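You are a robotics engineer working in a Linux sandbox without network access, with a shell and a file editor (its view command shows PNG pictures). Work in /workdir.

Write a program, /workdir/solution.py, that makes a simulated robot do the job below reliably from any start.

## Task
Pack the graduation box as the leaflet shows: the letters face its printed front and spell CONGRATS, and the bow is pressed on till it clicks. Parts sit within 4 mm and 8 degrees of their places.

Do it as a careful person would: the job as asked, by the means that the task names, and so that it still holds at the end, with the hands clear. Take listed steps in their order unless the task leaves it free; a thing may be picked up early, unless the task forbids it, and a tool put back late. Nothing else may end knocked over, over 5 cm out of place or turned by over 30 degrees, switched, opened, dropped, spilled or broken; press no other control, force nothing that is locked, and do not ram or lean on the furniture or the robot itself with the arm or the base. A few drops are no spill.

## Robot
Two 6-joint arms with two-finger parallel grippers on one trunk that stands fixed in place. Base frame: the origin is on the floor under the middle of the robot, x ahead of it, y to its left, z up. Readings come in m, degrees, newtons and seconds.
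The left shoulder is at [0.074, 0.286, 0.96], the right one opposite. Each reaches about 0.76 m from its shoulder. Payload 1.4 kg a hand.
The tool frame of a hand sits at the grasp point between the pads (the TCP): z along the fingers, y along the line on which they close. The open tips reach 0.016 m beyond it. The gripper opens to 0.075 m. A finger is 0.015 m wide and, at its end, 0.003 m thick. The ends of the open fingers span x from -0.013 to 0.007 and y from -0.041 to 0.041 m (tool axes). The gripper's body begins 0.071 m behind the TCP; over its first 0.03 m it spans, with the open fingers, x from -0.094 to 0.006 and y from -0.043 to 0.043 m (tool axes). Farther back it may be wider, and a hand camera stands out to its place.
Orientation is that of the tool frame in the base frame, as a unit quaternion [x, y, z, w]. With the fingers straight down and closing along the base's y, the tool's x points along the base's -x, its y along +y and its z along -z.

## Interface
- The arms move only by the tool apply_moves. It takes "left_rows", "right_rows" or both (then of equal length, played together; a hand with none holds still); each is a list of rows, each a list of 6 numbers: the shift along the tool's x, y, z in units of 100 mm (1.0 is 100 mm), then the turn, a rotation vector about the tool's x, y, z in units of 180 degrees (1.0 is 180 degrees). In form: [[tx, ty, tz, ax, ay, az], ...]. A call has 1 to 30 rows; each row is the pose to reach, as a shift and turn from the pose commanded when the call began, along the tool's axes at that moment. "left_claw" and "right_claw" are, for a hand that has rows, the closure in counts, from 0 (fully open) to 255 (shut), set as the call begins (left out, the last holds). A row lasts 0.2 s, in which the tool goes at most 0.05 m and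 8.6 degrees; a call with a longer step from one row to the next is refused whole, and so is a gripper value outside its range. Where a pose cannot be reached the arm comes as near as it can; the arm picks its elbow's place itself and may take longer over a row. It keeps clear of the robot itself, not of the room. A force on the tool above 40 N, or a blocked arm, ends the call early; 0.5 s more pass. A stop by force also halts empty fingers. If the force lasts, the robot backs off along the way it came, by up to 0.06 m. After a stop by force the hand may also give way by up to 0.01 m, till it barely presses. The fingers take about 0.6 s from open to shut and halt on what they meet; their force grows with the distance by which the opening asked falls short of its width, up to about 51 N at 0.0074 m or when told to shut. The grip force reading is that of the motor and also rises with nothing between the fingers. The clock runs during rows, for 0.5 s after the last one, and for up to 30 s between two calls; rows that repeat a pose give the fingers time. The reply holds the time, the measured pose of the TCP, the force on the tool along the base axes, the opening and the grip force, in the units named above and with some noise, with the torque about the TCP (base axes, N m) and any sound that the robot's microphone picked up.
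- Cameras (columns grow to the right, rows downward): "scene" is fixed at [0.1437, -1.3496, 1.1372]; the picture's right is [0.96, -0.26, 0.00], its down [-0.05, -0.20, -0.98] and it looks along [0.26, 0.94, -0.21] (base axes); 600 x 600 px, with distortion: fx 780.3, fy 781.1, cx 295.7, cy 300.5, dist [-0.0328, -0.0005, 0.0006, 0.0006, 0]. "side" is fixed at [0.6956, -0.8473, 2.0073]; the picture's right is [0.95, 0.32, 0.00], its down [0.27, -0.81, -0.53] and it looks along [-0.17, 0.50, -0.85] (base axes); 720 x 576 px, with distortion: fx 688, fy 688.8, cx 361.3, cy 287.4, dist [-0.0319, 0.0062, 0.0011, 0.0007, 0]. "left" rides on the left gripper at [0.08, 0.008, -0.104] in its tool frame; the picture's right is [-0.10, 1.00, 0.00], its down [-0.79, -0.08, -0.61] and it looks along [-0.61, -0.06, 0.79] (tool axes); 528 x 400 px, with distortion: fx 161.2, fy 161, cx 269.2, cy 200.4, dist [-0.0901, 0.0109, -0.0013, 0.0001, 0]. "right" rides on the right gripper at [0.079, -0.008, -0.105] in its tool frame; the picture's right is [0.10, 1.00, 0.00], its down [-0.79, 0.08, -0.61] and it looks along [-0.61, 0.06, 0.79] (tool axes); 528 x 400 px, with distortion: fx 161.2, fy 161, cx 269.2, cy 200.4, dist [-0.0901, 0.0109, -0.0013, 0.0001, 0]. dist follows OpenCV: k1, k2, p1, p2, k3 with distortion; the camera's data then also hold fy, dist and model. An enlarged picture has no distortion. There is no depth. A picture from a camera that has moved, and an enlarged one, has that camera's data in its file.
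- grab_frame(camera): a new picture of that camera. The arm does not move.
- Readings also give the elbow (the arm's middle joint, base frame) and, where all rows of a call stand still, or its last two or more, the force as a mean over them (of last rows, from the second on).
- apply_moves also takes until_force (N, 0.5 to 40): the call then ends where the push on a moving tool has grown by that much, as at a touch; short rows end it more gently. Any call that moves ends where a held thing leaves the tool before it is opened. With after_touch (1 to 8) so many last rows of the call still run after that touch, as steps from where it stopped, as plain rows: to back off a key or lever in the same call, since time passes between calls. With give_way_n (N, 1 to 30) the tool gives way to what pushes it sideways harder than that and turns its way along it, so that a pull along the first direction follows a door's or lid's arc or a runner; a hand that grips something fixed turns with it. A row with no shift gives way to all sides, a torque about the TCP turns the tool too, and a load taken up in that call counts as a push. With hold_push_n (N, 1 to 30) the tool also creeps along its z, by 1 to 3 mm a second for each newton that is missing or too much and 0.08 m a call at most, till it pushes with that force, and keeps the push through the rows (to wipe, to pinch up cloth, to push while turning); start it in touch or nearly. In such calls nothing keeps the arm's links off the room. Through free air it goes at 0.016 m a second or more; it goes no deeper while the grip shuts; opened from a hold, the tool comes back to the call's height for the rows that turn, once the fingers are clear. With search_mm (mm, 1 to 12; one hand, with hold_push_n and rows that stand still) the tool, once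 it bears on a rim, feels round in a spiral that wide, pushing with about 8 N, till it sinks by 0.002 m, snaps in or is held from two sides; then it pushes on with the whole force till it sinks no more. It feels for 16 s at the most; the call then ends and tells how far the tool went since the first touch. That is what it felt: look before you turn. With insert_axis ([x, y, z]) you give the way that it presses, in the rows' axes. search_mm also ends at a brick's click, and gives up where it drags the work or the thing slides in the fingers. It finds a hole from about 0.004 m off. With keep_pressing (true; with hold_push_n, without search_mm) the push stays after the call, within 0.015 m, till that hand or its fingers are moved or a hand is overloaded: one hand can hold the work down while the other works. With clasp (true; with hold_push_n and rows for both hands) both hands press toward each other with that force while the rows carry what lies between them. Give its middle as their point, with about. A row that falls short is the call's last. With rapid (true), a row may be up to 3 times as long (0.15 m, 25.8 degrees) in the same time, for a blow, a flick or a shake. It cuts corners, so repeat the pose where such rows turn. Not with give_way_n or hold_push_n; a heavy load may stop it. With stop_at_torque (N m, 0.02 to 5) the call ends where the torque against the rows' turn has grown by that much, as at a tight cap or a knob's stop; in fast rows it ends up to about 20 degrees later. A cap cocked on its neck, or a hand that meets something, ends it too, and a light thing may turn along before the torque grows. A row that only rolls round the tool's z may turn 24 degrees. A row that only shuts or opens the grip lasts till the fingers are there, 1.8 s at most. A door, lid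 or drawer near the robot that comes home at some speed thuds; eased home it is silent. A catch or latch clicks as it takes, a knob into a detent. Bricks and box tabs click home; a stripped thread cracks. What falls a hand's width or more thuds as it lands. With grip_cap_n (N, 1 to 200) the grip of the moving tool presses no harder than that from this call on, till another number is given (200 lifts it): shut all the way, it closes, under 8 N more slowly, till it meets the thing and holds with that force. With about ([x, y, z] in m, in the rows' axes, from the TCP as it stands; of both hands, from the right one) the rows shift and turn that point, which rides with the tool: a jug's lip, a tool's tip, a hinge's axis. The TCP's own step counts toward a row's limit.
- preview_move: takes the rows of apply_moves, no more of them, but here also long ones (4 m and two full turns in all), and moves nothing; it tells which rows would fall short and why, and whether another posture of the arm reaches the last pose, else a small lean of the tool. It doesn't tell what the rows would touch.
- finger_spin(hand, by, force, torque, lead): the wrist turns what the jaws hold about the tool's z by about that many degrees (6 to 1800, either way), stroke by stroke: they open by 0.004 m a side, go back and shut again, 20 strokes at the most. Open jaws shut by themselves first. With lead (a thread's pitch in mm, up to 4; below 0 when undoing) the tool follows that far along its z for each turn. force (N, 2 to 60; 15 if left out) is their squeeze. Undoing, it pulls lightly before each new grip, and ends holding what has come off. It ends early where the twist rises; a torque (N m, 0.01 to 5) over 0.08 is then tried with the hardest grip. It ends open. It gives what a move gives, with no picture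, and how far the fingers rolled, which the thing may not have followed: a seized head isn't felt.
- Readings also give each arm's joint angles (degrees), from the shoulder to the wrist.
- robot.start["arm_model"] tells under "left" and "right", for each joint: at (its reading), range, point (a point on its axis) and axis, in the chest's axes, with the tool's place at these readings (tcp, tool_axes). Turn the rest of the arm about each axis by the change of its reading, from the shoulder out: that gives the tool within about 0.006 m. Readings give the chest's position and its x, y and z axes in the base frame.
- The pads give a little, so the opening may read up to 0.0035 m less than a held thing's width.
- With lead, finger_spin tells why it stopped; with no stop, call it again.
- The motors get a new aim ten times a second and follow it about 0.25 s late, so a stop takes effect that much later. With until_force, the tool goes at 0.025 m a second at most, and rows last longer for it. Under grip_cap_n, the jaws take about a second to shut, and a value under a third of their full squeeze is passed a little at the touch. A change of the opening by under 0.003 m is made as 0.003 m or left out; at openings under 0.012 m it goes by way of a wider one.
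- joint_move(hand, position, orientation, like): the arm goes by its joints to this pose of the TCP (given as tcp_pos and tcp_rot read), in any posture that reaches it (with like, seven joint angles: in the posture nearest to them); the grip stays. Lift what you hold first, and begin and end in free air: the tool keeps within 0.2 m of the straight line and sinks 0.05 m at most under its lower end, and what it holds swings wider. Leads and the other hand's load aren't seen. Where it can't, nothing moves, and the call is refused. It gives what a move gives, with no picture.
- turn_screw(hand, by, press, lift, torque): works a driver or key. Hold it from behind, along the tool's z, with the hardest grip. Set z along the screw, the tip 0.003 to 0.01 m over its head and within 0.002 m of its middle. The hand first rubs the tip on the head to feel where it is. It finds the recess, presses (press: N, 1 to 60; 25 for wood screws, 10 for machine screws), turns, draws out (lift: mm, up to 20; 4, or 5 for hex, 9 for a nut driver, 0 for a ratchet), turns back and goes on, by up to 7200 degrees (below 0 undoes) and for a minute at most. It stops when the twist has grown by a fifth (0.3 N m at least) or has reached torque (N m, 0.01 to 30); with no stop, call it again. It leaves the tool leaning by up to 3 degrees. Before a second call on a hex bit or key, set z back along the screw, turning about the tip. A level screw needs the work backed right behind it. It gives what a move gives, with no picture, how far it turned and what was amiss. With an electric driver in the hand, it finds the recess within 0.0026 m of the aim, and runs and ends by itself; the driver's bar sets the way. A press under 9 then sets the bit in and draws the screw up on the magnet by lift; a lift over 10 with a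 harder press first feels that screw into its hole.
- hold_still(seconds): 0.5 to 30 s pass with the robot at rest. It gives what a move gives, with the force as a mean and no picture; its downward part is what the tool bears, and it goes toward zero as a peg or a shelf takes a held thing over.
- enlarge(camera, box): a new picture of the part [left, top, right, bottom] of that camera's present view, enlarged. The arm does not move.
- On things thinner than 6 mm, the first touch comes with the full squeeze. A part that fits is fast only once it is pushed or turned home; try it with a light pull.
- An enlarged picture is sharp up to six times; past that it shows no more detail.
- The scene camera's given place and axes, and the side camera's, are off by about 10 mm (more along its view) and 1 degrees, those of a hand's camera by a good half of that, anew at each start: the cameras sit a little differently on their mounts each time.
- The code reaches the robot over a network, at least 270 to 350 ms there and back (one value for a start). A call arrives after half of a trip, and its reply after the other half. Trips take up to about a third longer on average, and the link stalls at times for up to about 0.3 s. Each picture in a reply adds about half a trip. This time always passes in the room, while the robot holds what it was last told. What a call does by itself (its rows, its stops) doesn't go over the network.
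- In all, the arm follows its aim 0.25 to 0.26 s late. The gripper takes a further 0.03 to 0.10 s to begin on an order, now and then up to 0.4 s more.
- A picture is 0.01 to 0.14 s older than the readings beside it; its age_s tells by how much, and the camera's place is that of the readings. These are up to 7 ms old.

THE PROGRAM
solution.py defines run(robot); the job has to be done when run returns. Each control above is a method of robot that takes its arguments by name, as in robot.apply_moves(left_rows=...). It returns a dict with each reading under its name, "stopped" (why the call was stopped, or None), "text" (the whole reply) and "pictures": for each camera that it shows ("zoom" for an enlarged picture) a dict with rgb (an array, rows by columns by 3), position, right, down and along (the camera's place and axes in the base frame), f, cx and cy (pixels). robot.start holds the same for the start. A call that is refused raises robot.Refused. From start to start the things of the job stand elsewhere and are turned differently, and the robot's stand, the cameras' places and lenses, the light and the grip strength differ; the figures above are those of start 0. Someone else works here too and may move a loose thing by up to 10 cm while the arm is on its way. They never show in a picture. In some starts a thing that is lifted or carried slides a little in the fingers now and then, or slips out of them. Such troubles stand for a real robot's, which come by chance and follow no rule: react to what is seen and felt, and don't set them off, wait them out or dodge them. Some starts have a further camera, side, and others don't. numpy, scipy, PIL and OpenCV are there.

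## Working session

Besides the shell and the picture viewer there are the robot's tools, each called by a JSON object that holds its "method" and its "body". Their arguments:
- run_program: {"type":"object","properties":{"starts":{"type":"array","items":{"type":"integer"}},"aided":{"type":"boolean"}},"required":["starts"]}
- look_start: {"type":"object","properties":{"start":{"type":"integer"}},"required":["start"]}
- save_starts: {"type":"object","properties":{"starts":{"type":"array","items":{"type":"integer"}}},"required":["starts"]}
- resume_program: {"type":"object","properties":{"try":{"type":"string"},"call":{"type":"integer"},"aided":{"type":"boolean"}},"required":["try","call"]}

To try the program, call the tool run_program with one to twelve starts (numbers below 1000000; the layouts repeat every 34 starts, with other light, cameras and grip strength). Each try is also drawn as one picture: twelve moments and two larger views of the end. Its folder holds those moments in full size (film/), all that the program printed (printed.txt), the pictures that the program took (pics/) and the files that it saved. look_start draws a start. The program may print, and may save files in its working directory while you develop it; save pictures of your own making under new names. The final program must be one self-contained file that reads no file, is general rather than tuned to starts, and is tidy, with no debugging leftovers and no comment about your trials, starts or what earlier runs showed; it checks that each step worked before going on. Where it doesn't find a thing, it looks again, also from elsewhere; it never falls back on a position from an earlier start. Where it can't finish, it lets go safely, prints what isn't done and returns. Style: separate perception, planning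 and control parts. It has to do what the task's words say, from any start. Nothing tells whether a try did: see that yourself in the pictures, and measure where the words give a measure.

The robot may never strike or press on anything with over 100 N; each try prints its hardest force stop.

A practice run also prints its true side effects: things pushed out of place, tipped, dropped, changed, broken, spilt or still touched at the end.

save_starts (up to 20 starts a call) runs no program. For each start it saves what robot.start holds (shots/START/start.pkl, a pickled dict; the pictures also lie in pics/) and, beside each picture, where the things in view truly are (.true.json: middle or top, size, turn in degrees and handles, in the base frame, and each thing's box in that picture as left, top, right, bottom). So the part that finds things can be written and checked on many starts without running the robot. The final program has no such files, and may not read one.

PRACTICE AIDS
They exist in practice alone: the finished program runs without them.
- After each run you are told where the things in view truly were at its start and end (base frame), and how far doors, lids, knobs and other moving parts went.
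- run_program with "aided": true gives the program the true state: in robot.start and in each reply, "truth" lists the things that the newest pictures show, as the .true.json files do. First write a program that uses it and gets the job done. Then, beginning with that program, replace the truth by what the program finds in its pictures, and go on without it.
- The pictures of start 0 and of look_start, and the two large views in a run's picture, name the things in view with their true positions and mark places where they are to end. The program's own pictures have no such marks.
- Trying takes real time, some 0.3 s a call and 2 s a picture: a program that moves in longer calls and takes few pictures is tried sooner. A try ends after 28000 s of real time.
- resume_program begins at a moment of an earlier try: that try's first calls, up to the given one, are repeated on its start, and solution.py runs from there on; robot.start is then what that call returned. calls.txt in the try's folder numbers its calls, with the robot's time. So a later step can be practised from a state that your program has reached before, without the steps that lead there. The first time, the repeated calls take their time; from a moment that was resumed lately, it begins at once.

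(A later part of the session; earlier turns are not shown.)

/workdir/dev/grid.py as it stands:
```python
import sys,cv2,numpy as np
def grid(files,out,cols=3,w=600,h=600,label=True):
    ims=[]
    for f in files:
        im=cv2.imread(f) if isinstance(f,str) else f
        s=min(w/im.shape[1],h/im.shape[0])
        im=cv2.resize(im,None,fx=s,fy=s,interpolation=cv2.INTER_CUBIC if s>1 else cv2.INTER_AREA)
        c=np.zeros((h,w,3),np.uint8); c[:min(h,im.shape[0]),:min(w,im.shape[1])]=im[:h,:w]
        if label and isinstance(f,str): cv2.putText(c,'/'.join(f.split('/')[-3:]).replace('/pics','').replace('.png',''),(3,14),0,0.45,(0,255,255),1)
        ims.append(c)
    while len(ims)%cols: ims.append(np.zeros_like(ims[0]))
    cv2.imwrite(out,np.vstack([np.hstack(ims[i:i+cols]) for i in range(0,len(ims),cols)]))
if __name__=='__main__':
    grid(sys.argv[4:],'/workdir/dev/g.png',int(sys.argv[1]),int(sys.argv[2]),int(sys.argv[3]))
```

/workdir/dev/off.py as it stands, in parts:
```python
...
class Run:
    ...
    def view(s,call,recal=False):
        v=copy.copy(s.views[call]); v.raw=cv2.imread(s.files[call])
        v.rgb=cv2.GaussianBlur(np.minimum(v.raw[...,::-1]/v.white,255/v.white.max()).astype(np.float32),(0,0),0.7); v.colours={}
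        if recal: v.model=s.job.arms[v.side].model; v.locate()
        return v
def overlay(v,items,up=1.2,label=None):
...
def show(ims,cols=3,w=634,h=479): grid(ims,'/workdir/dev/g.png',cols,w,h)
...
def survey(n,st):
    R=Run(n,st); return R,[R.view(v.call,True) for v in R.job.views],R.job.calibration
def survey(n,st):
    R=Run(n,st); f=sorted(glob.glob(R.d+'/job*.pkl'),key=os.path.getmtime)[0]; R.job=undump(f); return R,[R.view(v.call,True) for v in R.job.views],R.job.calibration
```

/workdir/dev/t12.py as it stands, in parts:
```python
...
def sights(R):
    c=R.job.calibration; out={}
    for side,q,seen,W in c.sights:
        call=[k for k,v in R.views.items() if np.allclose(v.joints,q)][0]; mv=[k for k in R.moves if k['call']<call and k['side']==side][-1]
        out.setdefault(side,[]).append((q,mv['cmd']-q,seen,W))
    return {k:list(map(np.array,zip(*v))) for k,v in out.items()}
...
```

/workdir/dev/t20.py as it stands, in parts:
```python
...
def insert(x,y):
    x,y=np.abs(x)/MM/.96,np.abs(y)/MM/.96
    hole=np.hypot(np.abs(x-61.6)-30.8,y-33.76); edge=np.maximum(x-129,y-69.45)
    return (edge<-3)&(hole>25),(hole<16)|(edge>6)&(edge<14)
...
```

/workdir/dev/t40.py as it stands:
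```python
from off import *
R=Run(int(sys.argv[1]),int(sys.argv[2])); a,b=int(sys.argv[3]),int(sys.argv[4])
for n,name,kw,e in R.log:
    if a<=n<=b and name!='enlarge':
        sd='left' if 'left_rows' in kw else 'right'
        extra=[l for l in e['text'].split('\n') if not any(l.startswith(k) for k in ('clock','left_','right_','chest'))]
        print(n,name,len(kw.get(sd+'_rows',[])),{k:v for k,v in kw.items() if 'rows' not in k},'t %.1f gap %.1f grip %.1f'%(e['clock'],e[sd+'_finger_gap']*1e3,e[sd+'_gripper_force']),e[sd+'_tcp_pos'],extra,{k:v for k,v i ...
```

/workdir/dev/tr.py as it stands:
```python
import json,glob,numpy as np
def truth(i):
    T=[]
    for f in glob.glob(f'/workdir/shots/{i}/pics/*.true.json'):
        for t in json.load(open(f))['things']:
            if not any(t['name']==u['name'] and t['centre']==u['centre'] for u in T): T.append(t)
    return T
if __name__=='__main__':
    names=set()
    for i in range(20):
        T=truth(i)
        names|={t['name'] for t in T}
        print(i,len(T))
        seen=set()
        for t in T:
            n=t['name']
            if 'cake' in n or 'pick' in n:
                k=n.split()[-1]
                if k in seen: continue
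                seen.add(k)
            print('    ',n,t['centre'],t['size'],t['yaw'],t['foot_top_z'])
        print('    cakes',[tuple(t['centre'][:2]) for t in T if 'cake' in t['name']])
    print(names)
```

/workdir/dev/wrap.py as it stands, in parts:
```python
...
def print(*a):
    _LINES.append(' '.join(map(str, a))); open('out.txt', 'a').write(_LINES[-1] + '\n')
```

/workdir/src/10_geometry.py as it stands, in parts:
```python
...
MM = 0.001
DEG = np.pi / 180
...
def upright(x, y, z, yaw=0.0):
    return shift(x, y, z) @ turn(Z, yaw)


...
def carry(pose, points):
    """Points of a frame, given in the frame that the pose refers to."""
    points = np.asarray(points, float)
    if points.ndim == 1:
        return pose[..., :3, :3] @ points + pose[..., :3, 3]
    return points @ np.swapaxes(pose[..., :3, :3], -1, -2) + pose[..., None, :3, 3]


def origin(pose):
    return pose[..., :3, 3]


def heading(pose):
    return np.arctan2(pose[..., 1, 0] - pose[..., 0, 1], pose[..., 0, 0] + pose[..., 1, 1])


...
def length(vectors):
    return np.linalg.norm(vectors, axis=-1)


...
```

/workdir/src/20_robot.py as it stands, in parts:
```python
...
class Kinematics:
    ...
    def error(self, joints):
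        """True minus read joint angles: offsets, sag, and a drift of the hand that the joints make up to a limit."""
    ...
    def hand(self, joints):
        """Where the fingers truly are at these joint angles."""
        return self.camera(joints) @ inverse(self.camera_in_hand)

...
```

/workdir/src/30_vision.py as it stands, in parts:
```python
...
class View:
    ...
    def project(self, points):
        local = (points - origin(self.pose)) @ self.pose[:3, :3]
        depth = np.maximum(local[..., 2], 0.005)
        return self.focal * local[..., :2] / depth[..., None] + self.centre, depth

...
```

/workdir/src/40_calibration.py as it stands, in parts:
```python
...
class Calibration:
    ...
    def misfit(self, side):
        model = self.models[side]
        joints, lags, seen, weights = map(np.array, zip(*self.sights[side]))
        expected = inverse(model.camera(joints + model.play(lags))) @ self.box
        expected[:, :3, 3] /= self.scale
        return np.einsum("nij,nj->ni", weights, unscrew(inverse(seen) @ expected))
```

```bash
cd /workdir/runs/029_start12 && cut -c1-130 out.txt
```

```text
== insert right tilt 20 cost 1.7
[86] locate  insert     sup 1.00 n 352 d   0.4   0.8   0.1 |  -0.2  -0.1   1.0 | truth   0.3  -0.2  -0.7 yaw -90.0
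[88] locate  insert     sup 1.00 n 281 d  -1.0  -0.4  -1.4 |  -0.2  -0.2  -0.0 | truth  -0.7  -0.5  -2.1 yaw -90.0
[89] half    insert     err   0.4   0.4  -0.1 |   0.1  -0.0   0.2 gap 46.6 grip 0.1 F   0.8   0.5   0.4
[90] down    insert     err  -0.9   0.5  -2.3 |   0.2   0.2  -0.2 gap 46.6 grip 0.0 F   0.6  -0.2   0.8
[92] locate  insert     sup 0.97 n 262 d  -0.3  -0.6  -0.3 |  -0.2  -0.2  -0.0 | truth  -1.1  -1.1  -2.4 yaw 90.0
[93] gripped insert     err  -0.4  -0.4  -1.9 |   0.0   0.2  -0.4 gap 11.4 grip 21.5 F  -1.3   0.2   0.2
[95] hold    insert     sup 1.00 n 264 d  -0.4  -0.2  -0.3 |  -0.2  -0.1  -0.2 | truth  -1.3  -0.5  -1.4 yaw 89.9
[98] locate  box        sup 0.00 n   0 d   0.0   0.0   0.0 |   0.0   0.0   0.0 | truth   0.4   0.2  -0.9 yaw 89.3
[99] hover   insert     err  -0.8  -0.5  -1.1 |   0.0   0.2  -0.5 gap 11.2 grip 21.6 F   1.0  -0.5   0.7
[101] hold    insert     sup 0.98 n 264 d   0.2   0.2   0.1 |   0.1   0.2  -0.1 | truth   0.2   0.6  -2.1 yaw 89.7
[102] locate  box        sup 0.00 n   0 d   0.0   0.0   0.0 |   0.0   0.0   0.0 | truth   0.4   0.2  -0.9 yaw 89.3
[102] hover2  insert     err  -0.5  -0.5  -0.9 |   0.2   0.4  -0.6 gap 11.2 grip 21.6 F  -0.8  -1.0  -0.5
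[103] seated  insert     err  -0.5  -0.4  -0.4 |  -0.0   0.3   0.3 gap 11.2 grip 22.1 F  -0.4   0.0   1.1
[105] hold    insert     sup 0.99 n 264 d  -0.1   0.3   0.5 |   0.0   0.1  -0.1 | truth   0.1   0.9  -1.6 yaw 89.5
[108] locate  insert     sup 1.00 n 168 d   0.2  -0.9  -1.4 |   0.1   0.2  -0.1 | truth   0.7   0.3  -2.6 yaw 89.4
== chocolate cake left tilt 11 cost 0.3
[113] locate  chocolate  sup 0.82 n 247 d  -0.7   0.9   3.5 |   0.1  -0.8   0.3 | truth   3.9   1.3   2.1 yaw 22.3
[115] locate  chocolate  sup 0.67 n 259 d  -2.6  -0.8  -2.0 |   0.1  -0.5  -0.1 | truth   1.4   0.5   0.1 yaw 22.3
[116] half    chocolate  err  -0.3  -0.5  -0.5 |   0.1  -0.2  -0.2 gap 63.0 grip 0.0 F   0.0   0.0   1.0
[117] down    chocolate  err   0.6  -0.5   1.2 |  -0.0  -0.2  -0.1 gap 63.0 grip 0.1 F   1.4   0.4  -0.2
[119] locate  chocolate  sup 0.59 n 244 d  -0.4  -0.2  -0.9 |   0.1  -0.3   0.2 | truth   1.1   0.3  -0.8 yaw 22.4
[120] gripped chocolate  err   0.5  -1.1   1.8 |  -0.2  -0.1   0.1 gap 38.9 grip 4.0 F   0.0  -0.3   1.4
[122] hold    chocolate  sup 0.68 n 193 d   5.7   1.4  -0.7 |   1.7  -8.4  -0.1 | truth   5.2   0.4  -1.5 yaw -21.8
[125] locate  box        sup 1.00 n 153 d   6.3   7.8   3.3 |   0.0  -0.0   1.3 | truth   6.8   8.0   2.4 yaw -89.3
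[126] hover   chocolate  err   3.0  -0.8  -2.3 |  -0.2  -0.3  -0.1 gap 38.9 grip 3.2 F  -2.0   1.3   0.0
[128] hold    chocolate  sup 0.06 n 146 d  -1.0   1.0   1.2 |   0.3  -1.3  -2.6 | truth  11.5   2.5  18.6 yaw -18.1
[129] locate  box        sup 0.99 n 172 d  -2.1  -0.2  -0.2 |   0.0  -0.1   0.5 | truth   6.6   6.8   2.3 yaw -88.9
[129] hover2  chocolate  err   4.0   1.3  -1.1 |   0.8  -1.1  -3.2 gap 38.9 grip 2.5 F   2.7  -2.0  -0.8
[130] seated  chocolate  err   2.4   0.3   9.7 |   0.6  -0.8  -0.2 gap 38.9 grip 3.2 F   0.1  -0.8   5.3
[132] hold    chocolate  sup 0.11 n 178 d  -1.5   1.0  -1.4 |   0.7  -0.0   0.2 | truth   8.5   3.8   9.9 yaw -15.8
[135] locate  chocolate  sup 0.68 n 252 d  -4.0   3.7   2.4 |  -0.4  -0.3  -4.0 | truth   3.0  10.0   3.8 yaw -21.8
== lemon cake right tilt 4 cost 0.4
[140] locate  lemon cake sup 0.79 n 235 d  -2.4  -0.2   5.0 |   0.4  -0.3   0.9 | truth   0.6  -0.2   3.6 yaw 21.9
[142] locate  lemon cake sup 0.70 n 266 d  -1.7  -0.2  -1.3 |   0.6  -0.2   0.3 | truth  -1.1  -0.5   2.3 yaw 22.1
[143] half    lemon cake err   0.9  -0.7  -0.9 |  -0.0  -0.2   0.1 gap 62.2 grip 0.0 F   0.6  -0.5   0.4
[144] down    lemon cake err   0.2   1.0  -0.9 |   0.3  -0.1   0.0 gap 62.2 grip 0.0 F   0.3  -0.3   1.1
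[146] locate  lemon cake sup 0.67 n 257 d  -0.8   0.0  -0.6 |   0.7   0.3  -0.1 | truth  -1.8  -0.5   1.7 yaw 22.0
[147] gripped lemon cake err   0.7   0.6  -0.4 |   0.3  -0.2  -0.3 gap 38.2 grip 3.4 F  -0.7  -0.2   0.3
[149] hold    lemon cake sup 0.59 n 193 d   2.1   3.9  -0.5 |   5.6  -3.4  -1.1 | truth   1.0   1.4   1.3 yaw 21.2
[152] locate  box        sup 1.00 n 197 d  -8.7  -7.4  -2.7 |  -0.2   0.1  -1.2 | truth  -2.0  -0.6  -0.4 yaw 89.9
[153] hover   lemon cake err   0.0   0.9  -1.4 |   0.2   0.1   0.1 gap 38.1 grip 3.0 F   3.2   3.2  -0.4
[155] hold    lemon cake sup 0.56 n 196 d  -2.3  -0.4  -1.2 |   1.6   0.1   0.1 | truth  -0.7  -0.2   3.6 yaw 22.1
[156] locate  box        sup 1.00 n 213 d   0.3  -0.1  -0.3 |  -0.2   0.1  -0.1 | truth  -1.7  -0.7  -0.7 yaw 89.9
[156] hover2  lemon cake err  -2.7   1.4  -2.3 |   1.7  -0.6   0.2 gap 38.1 grip 2.7 F  -1.4   0.0  -0.7
[157] seated  lemon cake err  -0.7  -0.4   2.2 |   0.2   0.2  -0.2 gap 38.1 grip 2.6 F  -3.4  -2.2  -0.1
[159] hold    lemon cake sup 0.51 n 205 d   0.8   0.7   0.6 |   2.7  -4.0   0.1 | truth  -1.6  -0.0   2.2 yaw 21.8
[162] locate  lemon cake sup 0.60 n 277 d  -1.8  -1.9   1.7 |   0.3  -0.3  -0.3 | truth  -2.5  -1.1   0.2 yaw 22.4
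== red velvet cake right tilt 4 cost 0.7
[165] locate  red velvet sup 0.75 n 250 d  -1.9  -1.0   4.0 |   0.4  -0.4  -0.7 | truth  -1.1   0.9   2.6 yaw 22.3
[167] locate  red velvet sup 0.71 n 258 d  -0.6  -0.1  -1.1 |   0.5  -0.4   0.2 | truth  -1.7   0.8   1.5 yaw 22.5
[168] half    red velvet err  -2.0   0.5  -1.0 |   0.0   0.3   0.3 gap 62.1 grip 0.1 F   1.0  -0.3   0.4
[169] down    red velvet err  -1.2   0.1   0.9 |  -0.0   0.2   0.0 gap 62.1 grip 0.0 F  -0.5  -0.1   0.5
[171] locate  red velvet sup 0.54 n 257 d  -0.3  -0.5  -0.4 |   0.7  -0.4  -0.2 | truth  -1.9   0.3   1.1 yaw 22.2
[172] gripped red velvet err  -0.8  -1.2   1.1 |  -0.0   0.1  -0.3 gap 39.1 grip 3.3 F  -1.7   0.0  -0.9
[174] hold    red velvet sup 0.71 n 200 d   2.7   2.6  -0.5 |   4.5  -4.7  -0.2 | truth  -0.5   1.4   1.0 yaw 22.0
[177] locate  box        sup 1.00 n 262 d  -0.5   0.1  -0.1 |  -0.1   0.3   0.1 | truth  -2.1  -0.6  -0.8 yaw -90.0
[178] hover   red velvet err  -0.2   0.2  -0.6 |   0.0   0.2   0.3 gap 38.9 grip 2.5 F   0.9  -0.2   0.3
[180] hold    red velvet sup 0.73 n 203 d  -0.1  -0.2   0.1 |  -0.0  -0.5  -0.0 | truth  -1.0   1.0   4.4 yaw 22.3
[181] locate  box        sup 0.99 n 274 d   1.3   0.4  -0.4 |  -0.0   0.1   0.0 | truth  -0.9  -0.2  -1.2 yaw -90.0
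[181] hover2  red velvet err  -2.0   0.2  -0.1 |  -0.2  -0.3   0.3 gap 38.9 grip 2.1 F   0.3   1.1   0.2
[182] seated  red velvet err   3.0   1.4   2.5 |   0.1  -0.7  -0.1 gap 37.8 grip 2.6 F  -1.9  -1.4   1.1
[184] hold    red velvet sup 0.58 n 205 d   0.8  -0.3   0.1 |   0.2  -4.2  -0.2 | truth  -0.7  -0.2   1.6 yaw 21.8
[187] locate  red velvet sup 0.57 n 277 d  -0.5   0.1   2.7 |  -0.1  -0.4  -0.0 | truth  -2.8  -0.3   0.7 yaw 21.8
== pick C right tilt 11 cost 0.8
[190] locate  pick C     sup 1.00 n  63 d   0.4   3.3   0.6 |  -0.0  -0.0  -1.0 | truth  -0.3   0.2  -0.8 yaw 90.0
[192] locate  pick C     sup 1.00 n  86 d  -0.3  -0.3   0.2 |  -0.0  -0.1  -0.2 | truth  -0.7  -0.1  -0.6 yaw 89.8
[193] half    pick C     err  -0.3  -0.0  -0.4 |   0.1  -0.0  -0.3 gap 39.8 grip 0.0 F   0.3  -0.3   2.0
[194] down    pick C     err  -1.2   0.9   0.2 |  -0.1  -0.1   0.3 gap 39.8 grip 0.1 F   0.2   0.3   1.1
[196] locate  pick C     sup 0.99 n  79 d  -0.1   0.0  -0.4 |   0.0   0.0  -0.1 | truth  -0.7  -0.1  -1.0 yaw 89.7
[197] gripped pick C     err  -0.9   0.5   0.6 |  -0.2  -0.2   0.5 gap 27.9 grip 13.8 F  -0.8   0.7   0.8
[199] hold    pick C     sup 1.00 n  52 d  -0.2  -0.0   0.4 |   0.0   0.4   0.3 | truth  -0.3  -0.2  -0.2 yaw -89.9
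[202] locate  chocolate  sup 0.61 n 246 d   1.8  -1.1   0.5 |   0.1  -0.4   0.1 | truth  -1.1   1.1   0.8 yaw 22.2
[203] hover   pick C     err  -4.6  -0.4  -4.9 |   0.0   1.2   0.1 gap 27.9 grip 13.5 F  -1.3  -0.8   1.3
[205] hold    pick C     sup 0.98 n  52 d   0.3   0.5  -0.1 |  -0.3   0.2   0.2 | truth   0.8   0.5  -1.4 yaw 89.4
[206] locate  chocolate  sup 0.63 n 248 d  -0.1  -0.4  -0.7 |   0.0  -0.4   0.2 | truth  -1.2   0.8   0.1 yaw 22.4
[206] hover2  pick C     err  -3.5   0.1  -4.3 |  -0.1   1.6   0.4 gap 27.9 grip 13.6 F  -0.5   0.2  -0.3
[207] seated  pick C     err   2.0  -0.1   7.3 |   0.1  -0.8  -0.1 gap 27.9 grip 13.6 F   3.0   1.9   0.6
[209] hold    pick C     sup 1.00 n  50 d  -1.4  -0.6  -1.4 |   0.1   0.3  -0.2 | truth   0.4   0.4  -2.1 yaw 89.8
[212] locate  pick C     sup 0.99 n  83 d   1.6  -0.1  -5.2 |  -0.0  -0.1   0.1 | truth   0.5  -0.3  -1.3 yaw 89.9
== pick O right tilt 4 cost 0.5
[215] locate  pick O     sup 1.00 n  67 d  -1.9   1.9   1.5 |  -0.0  -0.1  -0.9 | truth  -1.1   0.0   0.1 yaw -89.9
[217] locate  pick O     sup 1.00 n  92 d  -0.3   0.1   0.0 |  -0.0  -0.1  -0.1 | truth  -1.4   0.1   0.1 yaw 90.0
[218] half    pick O     err   0.6  -0.8   1.2 |   0.0  -0.2   0.0 gap 39.9 grip 0.1 F   0.2  -0.1   2.2
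[219] down    pick O     err   0.6  -0.3  -1.0 |   0.1  -0.0   0.0 gap 39.9 grip 0.0 F   0.6  -0.2   1.4
[221] locate  pick O     sup 1.00 n  82 d  -0.4  -0.1  -0.1 |  -0.0  -0.0  -0.1 | truth  -1.7   0.0  -0.1 yaw 89.9
[222] gripped pick O     err   0.9   0.1  -0.8 |   0.1  -0.1   0.2 gap 27.9 grip 13.4 F  -0.3  -0.8   0.4
[224] hold    pick O     sup 1.00 n  54 d   0.4  -0.4   0.3 |   0.0  -0.0  -0.0 | truth  -1.4  -0.1   0.5 yaw 90.0
[227] locate  lemon cake sup 0.63 n 262 d   0.1   1.7   0.5 |   0.1  -0.3   0.0 | truth  -1.7   0.3   0.2 yaw -22.4
[228] hover   pick O     err  -0.6  -0.2  -0.4 |   0.1  -0.3  -0.2 gap 27.9 grip 13.6 F   0.5  -0.4   1.4
[230] hold    pick O     sup 0.96 n  54 d  -0.9   0.0   0.2 |  -0.2  -0.3   0.2 | truth  -1.0   1.0  -1.3 yaw -89.9
[231] locate  lemon cake sup 0.59 n 261 d  -0.2   0.0  -0.1 |  -0.0  -0.4   0.1 | truth  -1.9   0.4   0.1 yaw -22.3
[231] hover2  pick O     err  -1.3   0.4  -0.2 |  -0.2  -0.4   0.1 gap 27.9 grip 13.5 F  -1.6  -1.1  -0.2
[232] seated  pick O     err   0.2   0.2   0.1 |   0.0  -0.3   0.4 gap 27.9 grip 13.4 F  -0.9   0.4   1.1
[234] hold    pick O     sup 0.70 n  54 d   0.2  -0.3  -0.6 |   0.2  -0.3   0.2 | truth  -0.7   0.3  -1.6 yaw 89.5
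[237] locate  pick O     sup 0.77 n  90 d  -0.1  -0.7  -4.3 |   0.0  -0.1  -0.4 | truth  -1.0  -0.3  -0.5 yaw 89.1
== pick N right tilt 4 cost 0.4
[240] locate  pick N     sup 0.96 n  67 d   2.9   4.1   0.3 |  -0.1  -0.2  -0.8 | truth  -0.1   1.0  -1.1 yaw -89.8
[242] locate  pick N     sup 1.00 n  91 d  -0.3   0.0   0.3 |  -0.1  -0.2  -0.0 | truth  -0.4   1.1  -0.8 yaw -89.8
[243] half    pick N     err   0.1   0.5  -0.1 |   0.2   0.1  -0.0 gap 39.9 grip 0.1 F  -0.7  -0.8   1.5
[244] down    pick N     err  -0.2   0.3  -0.1 |   0.1   0.0  -0.1 gap 39.9 grip 0.1 F   0.0  -0.3   0.8
[246] locate  pick N     sup 0.99 n  82 d  -0.3  -0.5  -0.9 |   0.1   0.1  -0.1 | truth  -0.5   0.5  -1.7 yaw -90.0
[247] gripped pick N     err   0.2   0.2   0.7 |  -0.0   0.1  -0.0 gap 27.9 grip 14.0 F   0.0   0.1   0.3
[249] hold    pick N     sup 1.00 n  54 d  -0.4  -0.0   0.3 |   0.1  -0.1  -0.1 | truth  -1.1   0.3  -1.5 yaw 89.1
[252] locate  red velvet sup 0.59 n 244 d   1.0   0.8  -0.4 |   0.0  -0.4   0.0 | truth  -1.8   0.4   0.3 yaw 21.8
[253] hover   pick N     err   0.3  -0.6  -0.2 |   0.0  -0.3   0.0 gap 27.9 grip 13.8 F   0.5  -0.3   0.2
[255] hold    pick N     sup 1.00 n  54 d  -0.2   0.0   0.3 |   0.2   0.2   0.3 | truth  -0.1   0.9  -1.8 yaw 89.3
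[256] locate  red velvet sup 0.55 n 266 d  -0.1   0.2  -0.1 |   0.1  -0.5   0.1 | truth  -1.8   0.6   0.2 yaw 22.0
[256] hover2  pick N     err   0.2  -0.9   0.2 |   0.3  -0.2   0.3 gap 27.9 grip 13.3 F  -1.3   0.3   0.6
[257] seated  pick N     err   0.3   0.8  -0.1 |   0.1   0.1   0.1 gap 27.9 grip 13.2 F  -0.6   0.2   0.8
[259] hold    pick N     sup 0.98 n  54 d   0.1  -0.1  -0.1 |   0.4   0.0   0.1 | truth  -0.7   1.1  -2.2 yaw -89.8
[262] locate  pick N     sup 0.99 n  91 d  -0.6   1.1  -4.4 |   0.0   0.1  -0.5 | truth  -1.3   0.7   0.6 yaw 89.7
== lid left tilt 24 cost 1.3
[266] locate  lid        sup 0.45 n  93 d  -2.7  -0.9   3.5 |  -0.1  -0.2   1.8
the lid is not where it was
[269] again   lid        sup 0.80 n  76 d  -0.9   3.1   3.1 |   0.2  -0.3   1.9
== lid left tilt 24 cost 1.3
[271] locate  lid        sup 0.48 n  93 d   1.0  -0.9  -0.0 |  -0.1  -0.2  -0.1
the lid is not where it was
[274] again   lid        sup 0.80 n  74 d  -2.0   3.6   5.1 |   0.1  -0.3   1.9
== lid left tilt 24 cost 1.3
[276] locate  lid        sup 0.46 n  90 d   2.0  -1.3  -1.7 |  -0.2  -0.2  -0.2
the lid is not where it was
[280] again   lid        sup 0.79 n  73 d  -3.1   5.7   3.4 |   0.2  -0.3   1.9
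== bow left tilt 11 cost 1.5
[282] locate  bow        sup 0.50 n 130 d   0.3   2.7   8.6 |  -0.2  -0.1   1.2
[284] locate  bow        sup 0.66 n 178 d  -1.6  -0.8  -5.3 |  -0.2  -0.1   1.7
[285] half    bow        err  -0.4   0.1   1.0 |   0.0  -0.1  -0.0 gap 63.8 grip 0.1 F   0.4  -0.4   1.4
[286] down    bow        err   1.9  -0.4   2.1 |  -0.0  -0.4  -0.0 gap 63.8 grip 0.1 F   0.3   0.8   0.3
[288] locate  bow        sup 0.74 n 186 d  -0.2  -0.4  -1.4 |  -0.2  -0.2  -1.1
[289] gripped bow        err   1.7  -0.6   3.4 |  -0.2  -0.4   1.3 gap 30.7 grip 14.8 F   0.7  -0.2   1.3
[291] hold    bow        sup 0.26 n 106 d   1.3   0.2  -1.9 |   0.6   0.6  -0.1
[294] locate  lid        sup 0.63 n 105 d  -0.8  -0.2  -0.2 |   0.1  -0.3  -0.3
[295] hover   bow        err   1.0  -0.5   0.0 |   0.2  -0.1  -0.1 gap 44.7 grip 23.2 F   3.2   0.1  -0.5
[297] hold    bow        sup 0.53 n 135 d   1.3  -1.1   0.5 |   0.3  -0.7  -0.5
[298] locate  lid        sup 0.52 n 115 d  -0.4   0.3  -1.2 |   0.0  -0.3   0.1
[298] hover2  bow        err   2.6  -1.7   1.6 |   0.6  -0.7  -0.7 gap 44.7 grip 23.0 F   1.5  -0.6  -0.8
[299] seated  bow        err   0.8  -0.6   5.4 |  -0.4  -0.1   0.0 gap 44.5 grip 23.2 F   1.6   0.2   7.2
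[301] hold    bow        sup 0.49 n 138 d  -1.2  -0.2   0.5 |  -0.4   1.1  -0.5
[304] locate  bow        sup 0.33 n 159 d   1.4  -0.9  -4.6 |   0.2  -0.0  -1.5
not seen after release
```

```bash
cd /workdir/dev; python3 t40.py 29 12 287 303 | cut -c1-110; cat > v.py <<'E'
# v.py run start cols calls... : overlays of noted fits
from off import *
R=Run(int(sys.argv[1]),int(sys.argv[2])); ims=[]; cols=int(sys.argv[3]); up=1.2 if cols<4 else 0.9
for c in map(int,sys.argv[4:]):
    ns=[n for n in R.notes if 'calls' in n and n['calls'][-1]==c]
    v=R.view(c); ims.append(overlay(v,[(n['shape'],n['fit'].pose) for n in ns[-1:]],up))
show(ims,cols,int(528*up),int(400*up))
E
python3 v.py 29 12 4 119 122 125 128 132 135 149 180 266 269 288 291 297 298 301 304
```

```text
(no output)
```

View /workdir/dev/g.png

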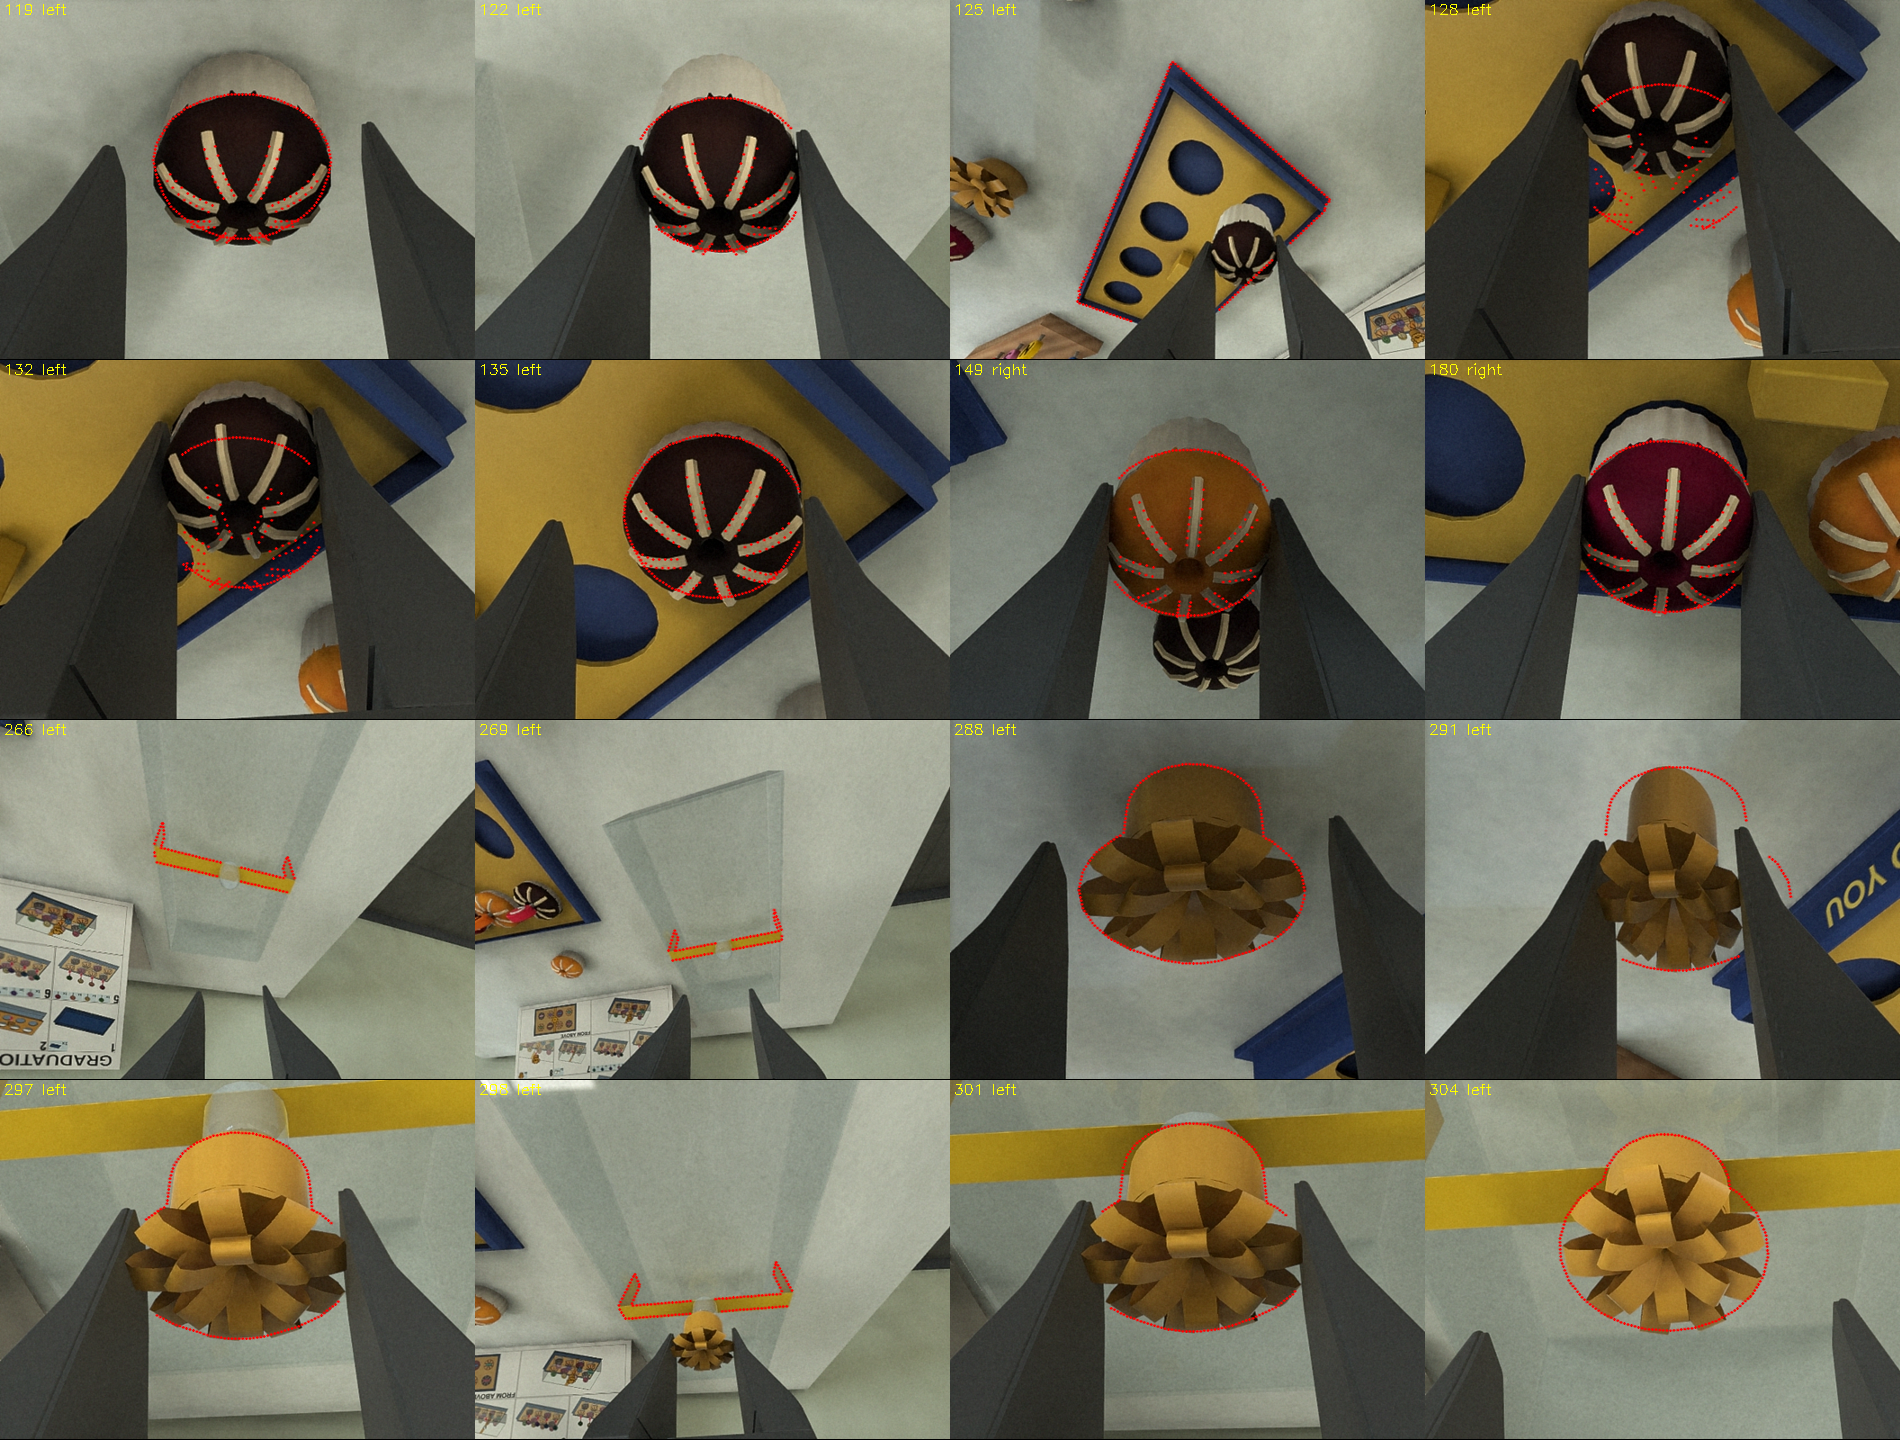

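```bash
cd /workdir/dev; cat > t40.py <<'E'
from off import *
R=Run(int(sys.argv[1]),int(sys.argv[2])); a,b=int(sys.argv[3]),int(sys.argv[4])
for n,name,kw,e in R.log:
    if a<=n<=b and name!='enlarge':
        sd='left' if 'left_rows' in kw else 'right'
        extra=[l for l in e['text'].split('\n') if not any(l.startswith(k) for k in ('clock','left_','right_','chest','left j','right j'))]
        print(n,name,len(kw.get(sd+'_rows',[])),{k:v for k,v in kw.items() if 'rows' not in k},'t %.1f gap %.1f grip %.1f'%(e['clock'],e[sd+'_finger_gap']*1e3,e[sd+'_gripper_force']),e[sd+'_tcp_pos'],e[sd+'_force'],extra,{k:v for k,v in e.items() if 'sound' in k})
E
echo "del print" >> off.py
python3 t40.py 29 12 287 303 | cut -c1-160; python3 t40.py 29 12 120 131 | cut -c1-160; cat > t41.py <<'E'
from off import *
R,views,c=survey(29,12)
for s in c.sights:
    print(s,np.round(c.errors[s],1)); print(np.c_[np.round(np.array([x[0] for x in c.sights[s]])/DEG),np.round(length(c.misfit(s)),1)])
for k in (113,115,125,129,135,152,177): v=R.views[k]; print(k,v.side,np.round(v.joints/DEG,1),np.round(v.lag/DEG,1))
E
python3 t41.py
```

```text
287 apply_moves 2 {} t 555.5 gap 63.8 grip 0.0 [0.2588, -0.1004, 0.7722] [0.1, 0.9, 0.7] [] {}
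289 apply_moves 2 {'grip_cap_n': 20, 'left_claw': 255} t 560.2 gap 30.7 grip 14.8 [0.2586, -0.1005, 0.7723] [0.7, -0.2, 1.3] [] {}
290 apply_moves 8 {} t 562.8 gap 29.1 grip 16.2 [0.2623, -0.0992, 0.8156] [0.0, 0.0, -2.0] [] {}
292 apply_moves 8 {} t 565.8 gap 28.6 grip 16.5 [0.2634, -0.0984, 0.8941] [-0.4, -1.1, -0.2] [] {}
293 apply_moves 24 {} t 571.5 gap 28.6 grip 16.7 [0.5421, 0.2368, 0.8913] [-4.2, 0.9, -1.1] [] {}
295 apply_moves 6 {} t 574.8 gap 44.7 grip 23.2 [0.5424, 0.2362, 0.8727] [3.2, 0.1, -0.5] [] {}
296 apply_moves 2 {} t 576.0 gap 44.7 grip 23.0 [0.5424, 0.2362, 0.8725] [1.5, -0.6, -0.8] [] {}
299 apply_moves 6 {} t 579.0 gap 44.5 grip 23.2 [0.5406, 0.2374, 0.8589] [1.6, 0.2, 7.2] [] {}
300 apply_moves 2 {} t 580.2 gap 44.5 grip 23.2 [0.5406, 0.2373, 0.8592] [3.3, 0.2, 7.2] [] {}
302 apply_moves 2 {'left_claw': 22} t 582.2 gap 68.5 grip 0.1 [0.5397, 0.2371, 0.8551] [2.3, -0.1, 0.1] [] {}
303 apply_moves 8 {} t 584.6 gap 68.5 grip 0.1 [0.5396, 0.2377, 0.8929] [-4.0, 1.4, -0.5] [] {}
120 apply_moves 2 {'grip_cap_n': 4, 'left_claw': 255} t 259.3 gap 38.9 grip 4.0 [0.3795, 0.3897, 0.7738] [0.0, -0.3, 1.4] [] {}
121 apply_moves 8 {} t 261.7 gap 38.9 grip 2.9 [0.3797, 0.3895, 0.8133] [-0.3, -0.3, -1.8] [] {}
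123 apply_moves 7 {} t 264.6 gap 38.9 grip 3.2 [0.3785, 0.3898, 0.8771] [0.1, -0.2, -1.2] [] {}
124 apply_moves 22 {} t 269.8 gap 38.9 grip 3.3 [0.4445, 0.0183, 0.8517] [-0.9, 0.9, 0.9] [] {}
126 apply_moves 11 {} t 273.3 gap 38.9 grip 3.2 [0.4658, 0.0128, 0.8025] [-2.0, 1.3, 0.0] [] {}
127 apply_moves 2 {} t 274.6 gap 38.9 grip 2.5 [0.4587, 0.0171, 0.786] [2.7, -2.0, -0.8] [] {}
130 apply_moves 6 {} t 277.6 gap 38.9 grip 3.2 [0.4568, 0.0169, 0.7781] [0.1, -0.8, 5.3] [] {}
131 apply_moves 2 {} t 278.8 gap 38.7 grip 2.5 [0.4577, 0.0179, 0.779] [-1.2, 1.8, 3.6] [] {}
left [-1.5  0.3 -0.4 -0.5 -1.2  0.2  0.3 -0.1  1.  -0.3  1.1  0.1  1.2  0.6 -0.2  0.2 -0.   0.6 -0.4 -0.3  0.5 -0.6 -0.3 -0.3 -0.4  0.2 -0.7 -0.9]
[[ 34.   47.   35.   80.   90.    0.    1.3]
 [ 49.   22.   91.   37.   91.    2.    0.7]
 [ 44.   10.  116.   15.   89.   23.    1.1]
 [ 42.   -3.  124.   22.   78.  -40.    1.2]
 [ 31.   21.  102.   28.   64.  -12.    0.4]
 [ 24.   16.   99.   50.   55.  -88.    1.2]
 [ 41.   33.   59.   76.   76.  -74.    1.1]
 [ 43.   42.   57.   63.   85.    7.    1.1]
 [ 53.   54.   34.   80.  107.   49.    0.3]
 [ 64.   25.   78.   56.  113.   17.    0.8]
 [ 70.   20.   91.   52.  128.   87.    0.9]
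 [ 65.    3.  116.   27.  111.    1.    0.9]]
right [-1.6  0.3 -0.1  0.4 -0.8  0.8 -0.3 -0.1  0.3  0.  -0.8 -1.   0.3  0.3  0.2 -0.1 -0.1  0.2 -0.2 -0.4  0.6 -0.3  0.2 -0.4 -1.2 -0.2 -1.  -0.8]
[[ 30.   22.   65.   83.   89.   -1.    1.6]
 [ 32.   17.   96.   46.   92.   -2.    0.4]
 [ 37.    3.  117.   34.  108.   55.    1. ]
 [ 47.  -19.  134.   29.  111.   23.    0.7]
 [ 59.    0.  116.   49.  128.   92.    1.5]
 [ 48.   21.   95.   48.  117.   31.    1.2]
 [ 32.   32.   61.   79.   98.   43.    0.7]
 [ 41.   40.   62.   77.   91.  -63.    1.3]
 [ 25.   11.   93.   63.   76.  -77.    0.5]
 [  2.   -2.  119.   49.   54.  -97.    1. ]
 [ 10.    5.  123.   25.   62.  -21.    1.7]
 [ 29.  -12.  140.   13.   81.  -41.    1.3]]
113 left [-14.4  14.6  85.   70.8  92.5  -0.4] [ 0.3  1.  -1.4 -1.3 -1.  -1. ]
115 left [-14.1  24.1 113.6  32.5  93.1   0.1] [ 0.3  1.1  0.8 -1.3  1.   1. ]
125 left [ 38.1  70.3  23.6  85.5  92.1 -12.1] [ 0.3  1.6 -1.4  1.3  1.  -1. ]
129 left [ 36.9  77.   25.   77.3  91.6 -11.3] [-0.3  0.5 -0.6 -0.5 -1.   1. ]
135 left [36.5 75.  22.8 82.8 90.4 -8.4] [-0.3 -2.3  0.8  1.3 -1.  -1. ]
152 right [ 33.   69.3  29.8  82.3  91.  -14.4] [-0.3  1.6 -1.4  1.3  1.  -1. ]
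177 right [23.1 51.7 63.6 66.3 90.8 23.2] [-0.3  1.5 -1.4  1.3 -1.   1. ]
```

```bash
cd /workdir/dev; cat > t42.py <<'E'
from off import *
R,views,c=survey(int(sys.argv[1]),int(sys.argv[2])); L={n:e for n,_,_,e in R.log}; np.set_printoptions(precision=1)
for m in R.moves:
    if int(sys.argv[3])<=m['call']<=int(sys.argv[4]):
        s=m['side']; md=c.models[s]; e=L[m['call']]
        print(m['call'],'goal',m['goal']/DEG,'cmd',m['cmd']/DEG,'read',np.delete(e[s+'_joint angles'],2),'err',md.error(m['q'])/DEG,origin(md.hand(m['q']))/MM)
E
python3 t42.py 29 12 123 134; python3 - <<'E'
import sys; sys.path.insert(0,'/workdir/dev')
from off import *
R=Run(29,12)
for n,_,kw,e in R.log:
    if 119<=n<=135 and 'truth' in e:
        t=[t for t in e['truth'] if 'choc' in t['name']]
        print(n,e.get('left_tcp_pos'),[(x['centre'],x['foot_top_z'],x['size']) for x in t if abs(x['centre'][0]-0.313)>0.01])
E
```

```text
123 goal [-14.3  17.8 107.   45.8  92.7   0.1] cmd [-14.7  16.2 105.6  47.2  91.7  -0.9] read [-14.5  17.4 107.4  45.6  92.4  -0.1] err [-1.5 -0.8  1.9 -3.2 -3.  -0.4] [382.5 390.8 876.6]
124 goal [ 38.   72.1  20.   87.   91.9 -11.7] cmd [ 38.5  73.9  18.6  88.4  92.9 -12.8] read [ 38.1  70.9  22.5  86.2  92.1 -12. ] err [-0.6 -3.6  8.5 -6.2 -2.7  0.6] [445.3  15.3 846.6]
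126 goal [ 36.9  75.9  22.7  79.   91.9 -11.4] cmd [ 36.5  77.9  21.1  77.6  91.  -10.4] read [ 36.9  77.7  19.8  79.8  91.7 -11.3] err [-0.6 -3.5  8.5 -6.2 -2.8  0.6] [465.8   9.  797.9]
127 goal [ 37.   77.2  20.6  79.4  91.8 -11.4] cmd [ 36.5  76.7  21.8  78.4  91.  -10.4] read [ 36.9  77.5  24.2  77.9  91.5 -11.2] err [-0.6 -3.5  8.5 -6.2 -2.7  0.6] [458.   14.1 780.5]
130 goal [36.7 79.1 24.9 76.6 90.9 -8.4] cmd [36.3 81.  25.7 75.2 90.  -7.4] read [36.7 78.1 24.9 77.  91.3 -8.3] err [-0.6 -3.5  8.5 -6.3 -2.6  0.6] [456.   14.1 773.4]
131 goal [36.9 77.8 25.3 76.8 91.5 -8.4] cmd [36.3 79.8 25.  76.  90.  -7.4] read [36.5 78.4 24.  77.6 91.2 -8.2] err [-0.6 -3.5  8.5 -6.2 -2.7  0.6] [457.1  14.9 773.7]
134 goal [36.9 74.4 23.1 82.3 90.5 -8. ] cmd [36.5 72.2 23.9 83.9 89.6 -9. ] read [36.5 75.6 21.7 83.5 90.3 -8.4] err [-0.6 -3.6  8.5 -6.2 -2.8  0.6] [449.8  16.1 807.9]
119 None [([0.386, 0.393, 0.76], [0.74, 0.779], [0.045, 0.045, 0.039])]
120 [0.3795, 0.3897, 0.7738] [([0.386, 0.392, 0.76], [0.74, 0.779], [0.045, 0.045, 0.039])]
121 [0.3797, 0.3895, 0.8133] [([0.385, 0.392, 0.799], [0.779, 0.819], [0.045, 0.045, 0.039])]
122 None [([0.385, 0.392, 0.799], [0.779, 0.819], [0.045, 0.045, 0.039])]
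123 [0.3785, 0.3898, 0.8771] [([0.384, 0.392, 0.863], [0.843, 0.882], [0.045, 0.045, 0.039])]
124 [0.4445, 0.0183, 0.8517] [([0.441, 0.006, 0.828], [0.805, 0.852], [0.045, 0.045, 0.039])]
125 None [([0.441, 0.006, 0.828], [0.805, 0.852], [0.045, 0.045, 0.039])]
126 [0.4658, 0.0128, 0.8025] [([0.462, -0.002, 0.779], [0.756, 0.802], [0.045, 0.045, 0.039])]
127 [0.4587, 0.0171, 0.786] [([0.456, 0.005, 0.764], [0.744, 0.783], [0.045, 0.045, 0.039])]
128 None [([0.456, 0.004, 0.764], [0.744, 0.783], [0.045, 0.045, 0.039])]
129 None [([0.456, 0.004, 0.764], [0.744, 0.783], [0.045, 0.045, 0.039])]
130 [0.4568, 0.0169, 0.7781] [([0.456, 0.004, 0.764], [0.744, 0.783], [0.045, 0.045, 0.039])]
131 [0.4577, 0.0179, 0.779] [([0.456, 0.004, 0.764], [0.744, 0.783], [0.045, 0.045, 0.039])]
132 None [([0.456, 0.004, 0.764], [0.744, 0.783], [0.045, 0.045, 0.039])]
133 [0.4542, 0.0139, 0.7786] [([0.456, 0.003, 0.764], [0.744, 0.783], [0.045, 0.045, 0.039])]
134 [0.4499, 0.0202, 0.8143] [([0.457, 0.002, 0.764], [0.744, 0.783], [0.045, 0.045, 0.039])]
135 None [([0.457, 0.002, 0.764], [0.744, 0.783], [0.045, 0.045, 0.039])]
```

```bash
cd /workdir/dev; cat > t43.py <<'E'
from off import *
R=Run(29,12); ims=[]
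for c in (119,171,146,187):
    n=[n for n in R.notes if 'calls' in n and n['calls'][-1]==c][-1]; v=R.view(c); p=upright(*origin(n['fit'].pose),heading(n['fit'].pose))
    im=overlay(v,[(n['shape'],p)],3); m=(v.project(carry(p,[0,0,0.022]))[0]*3).astype(int); ims.append(im[max(0,m[1]-400):m[1]+400,m[0]-400:m[0]+400])
show(ims,2,800,800)
E
python3 t43.py
```

```text
(no output)
```

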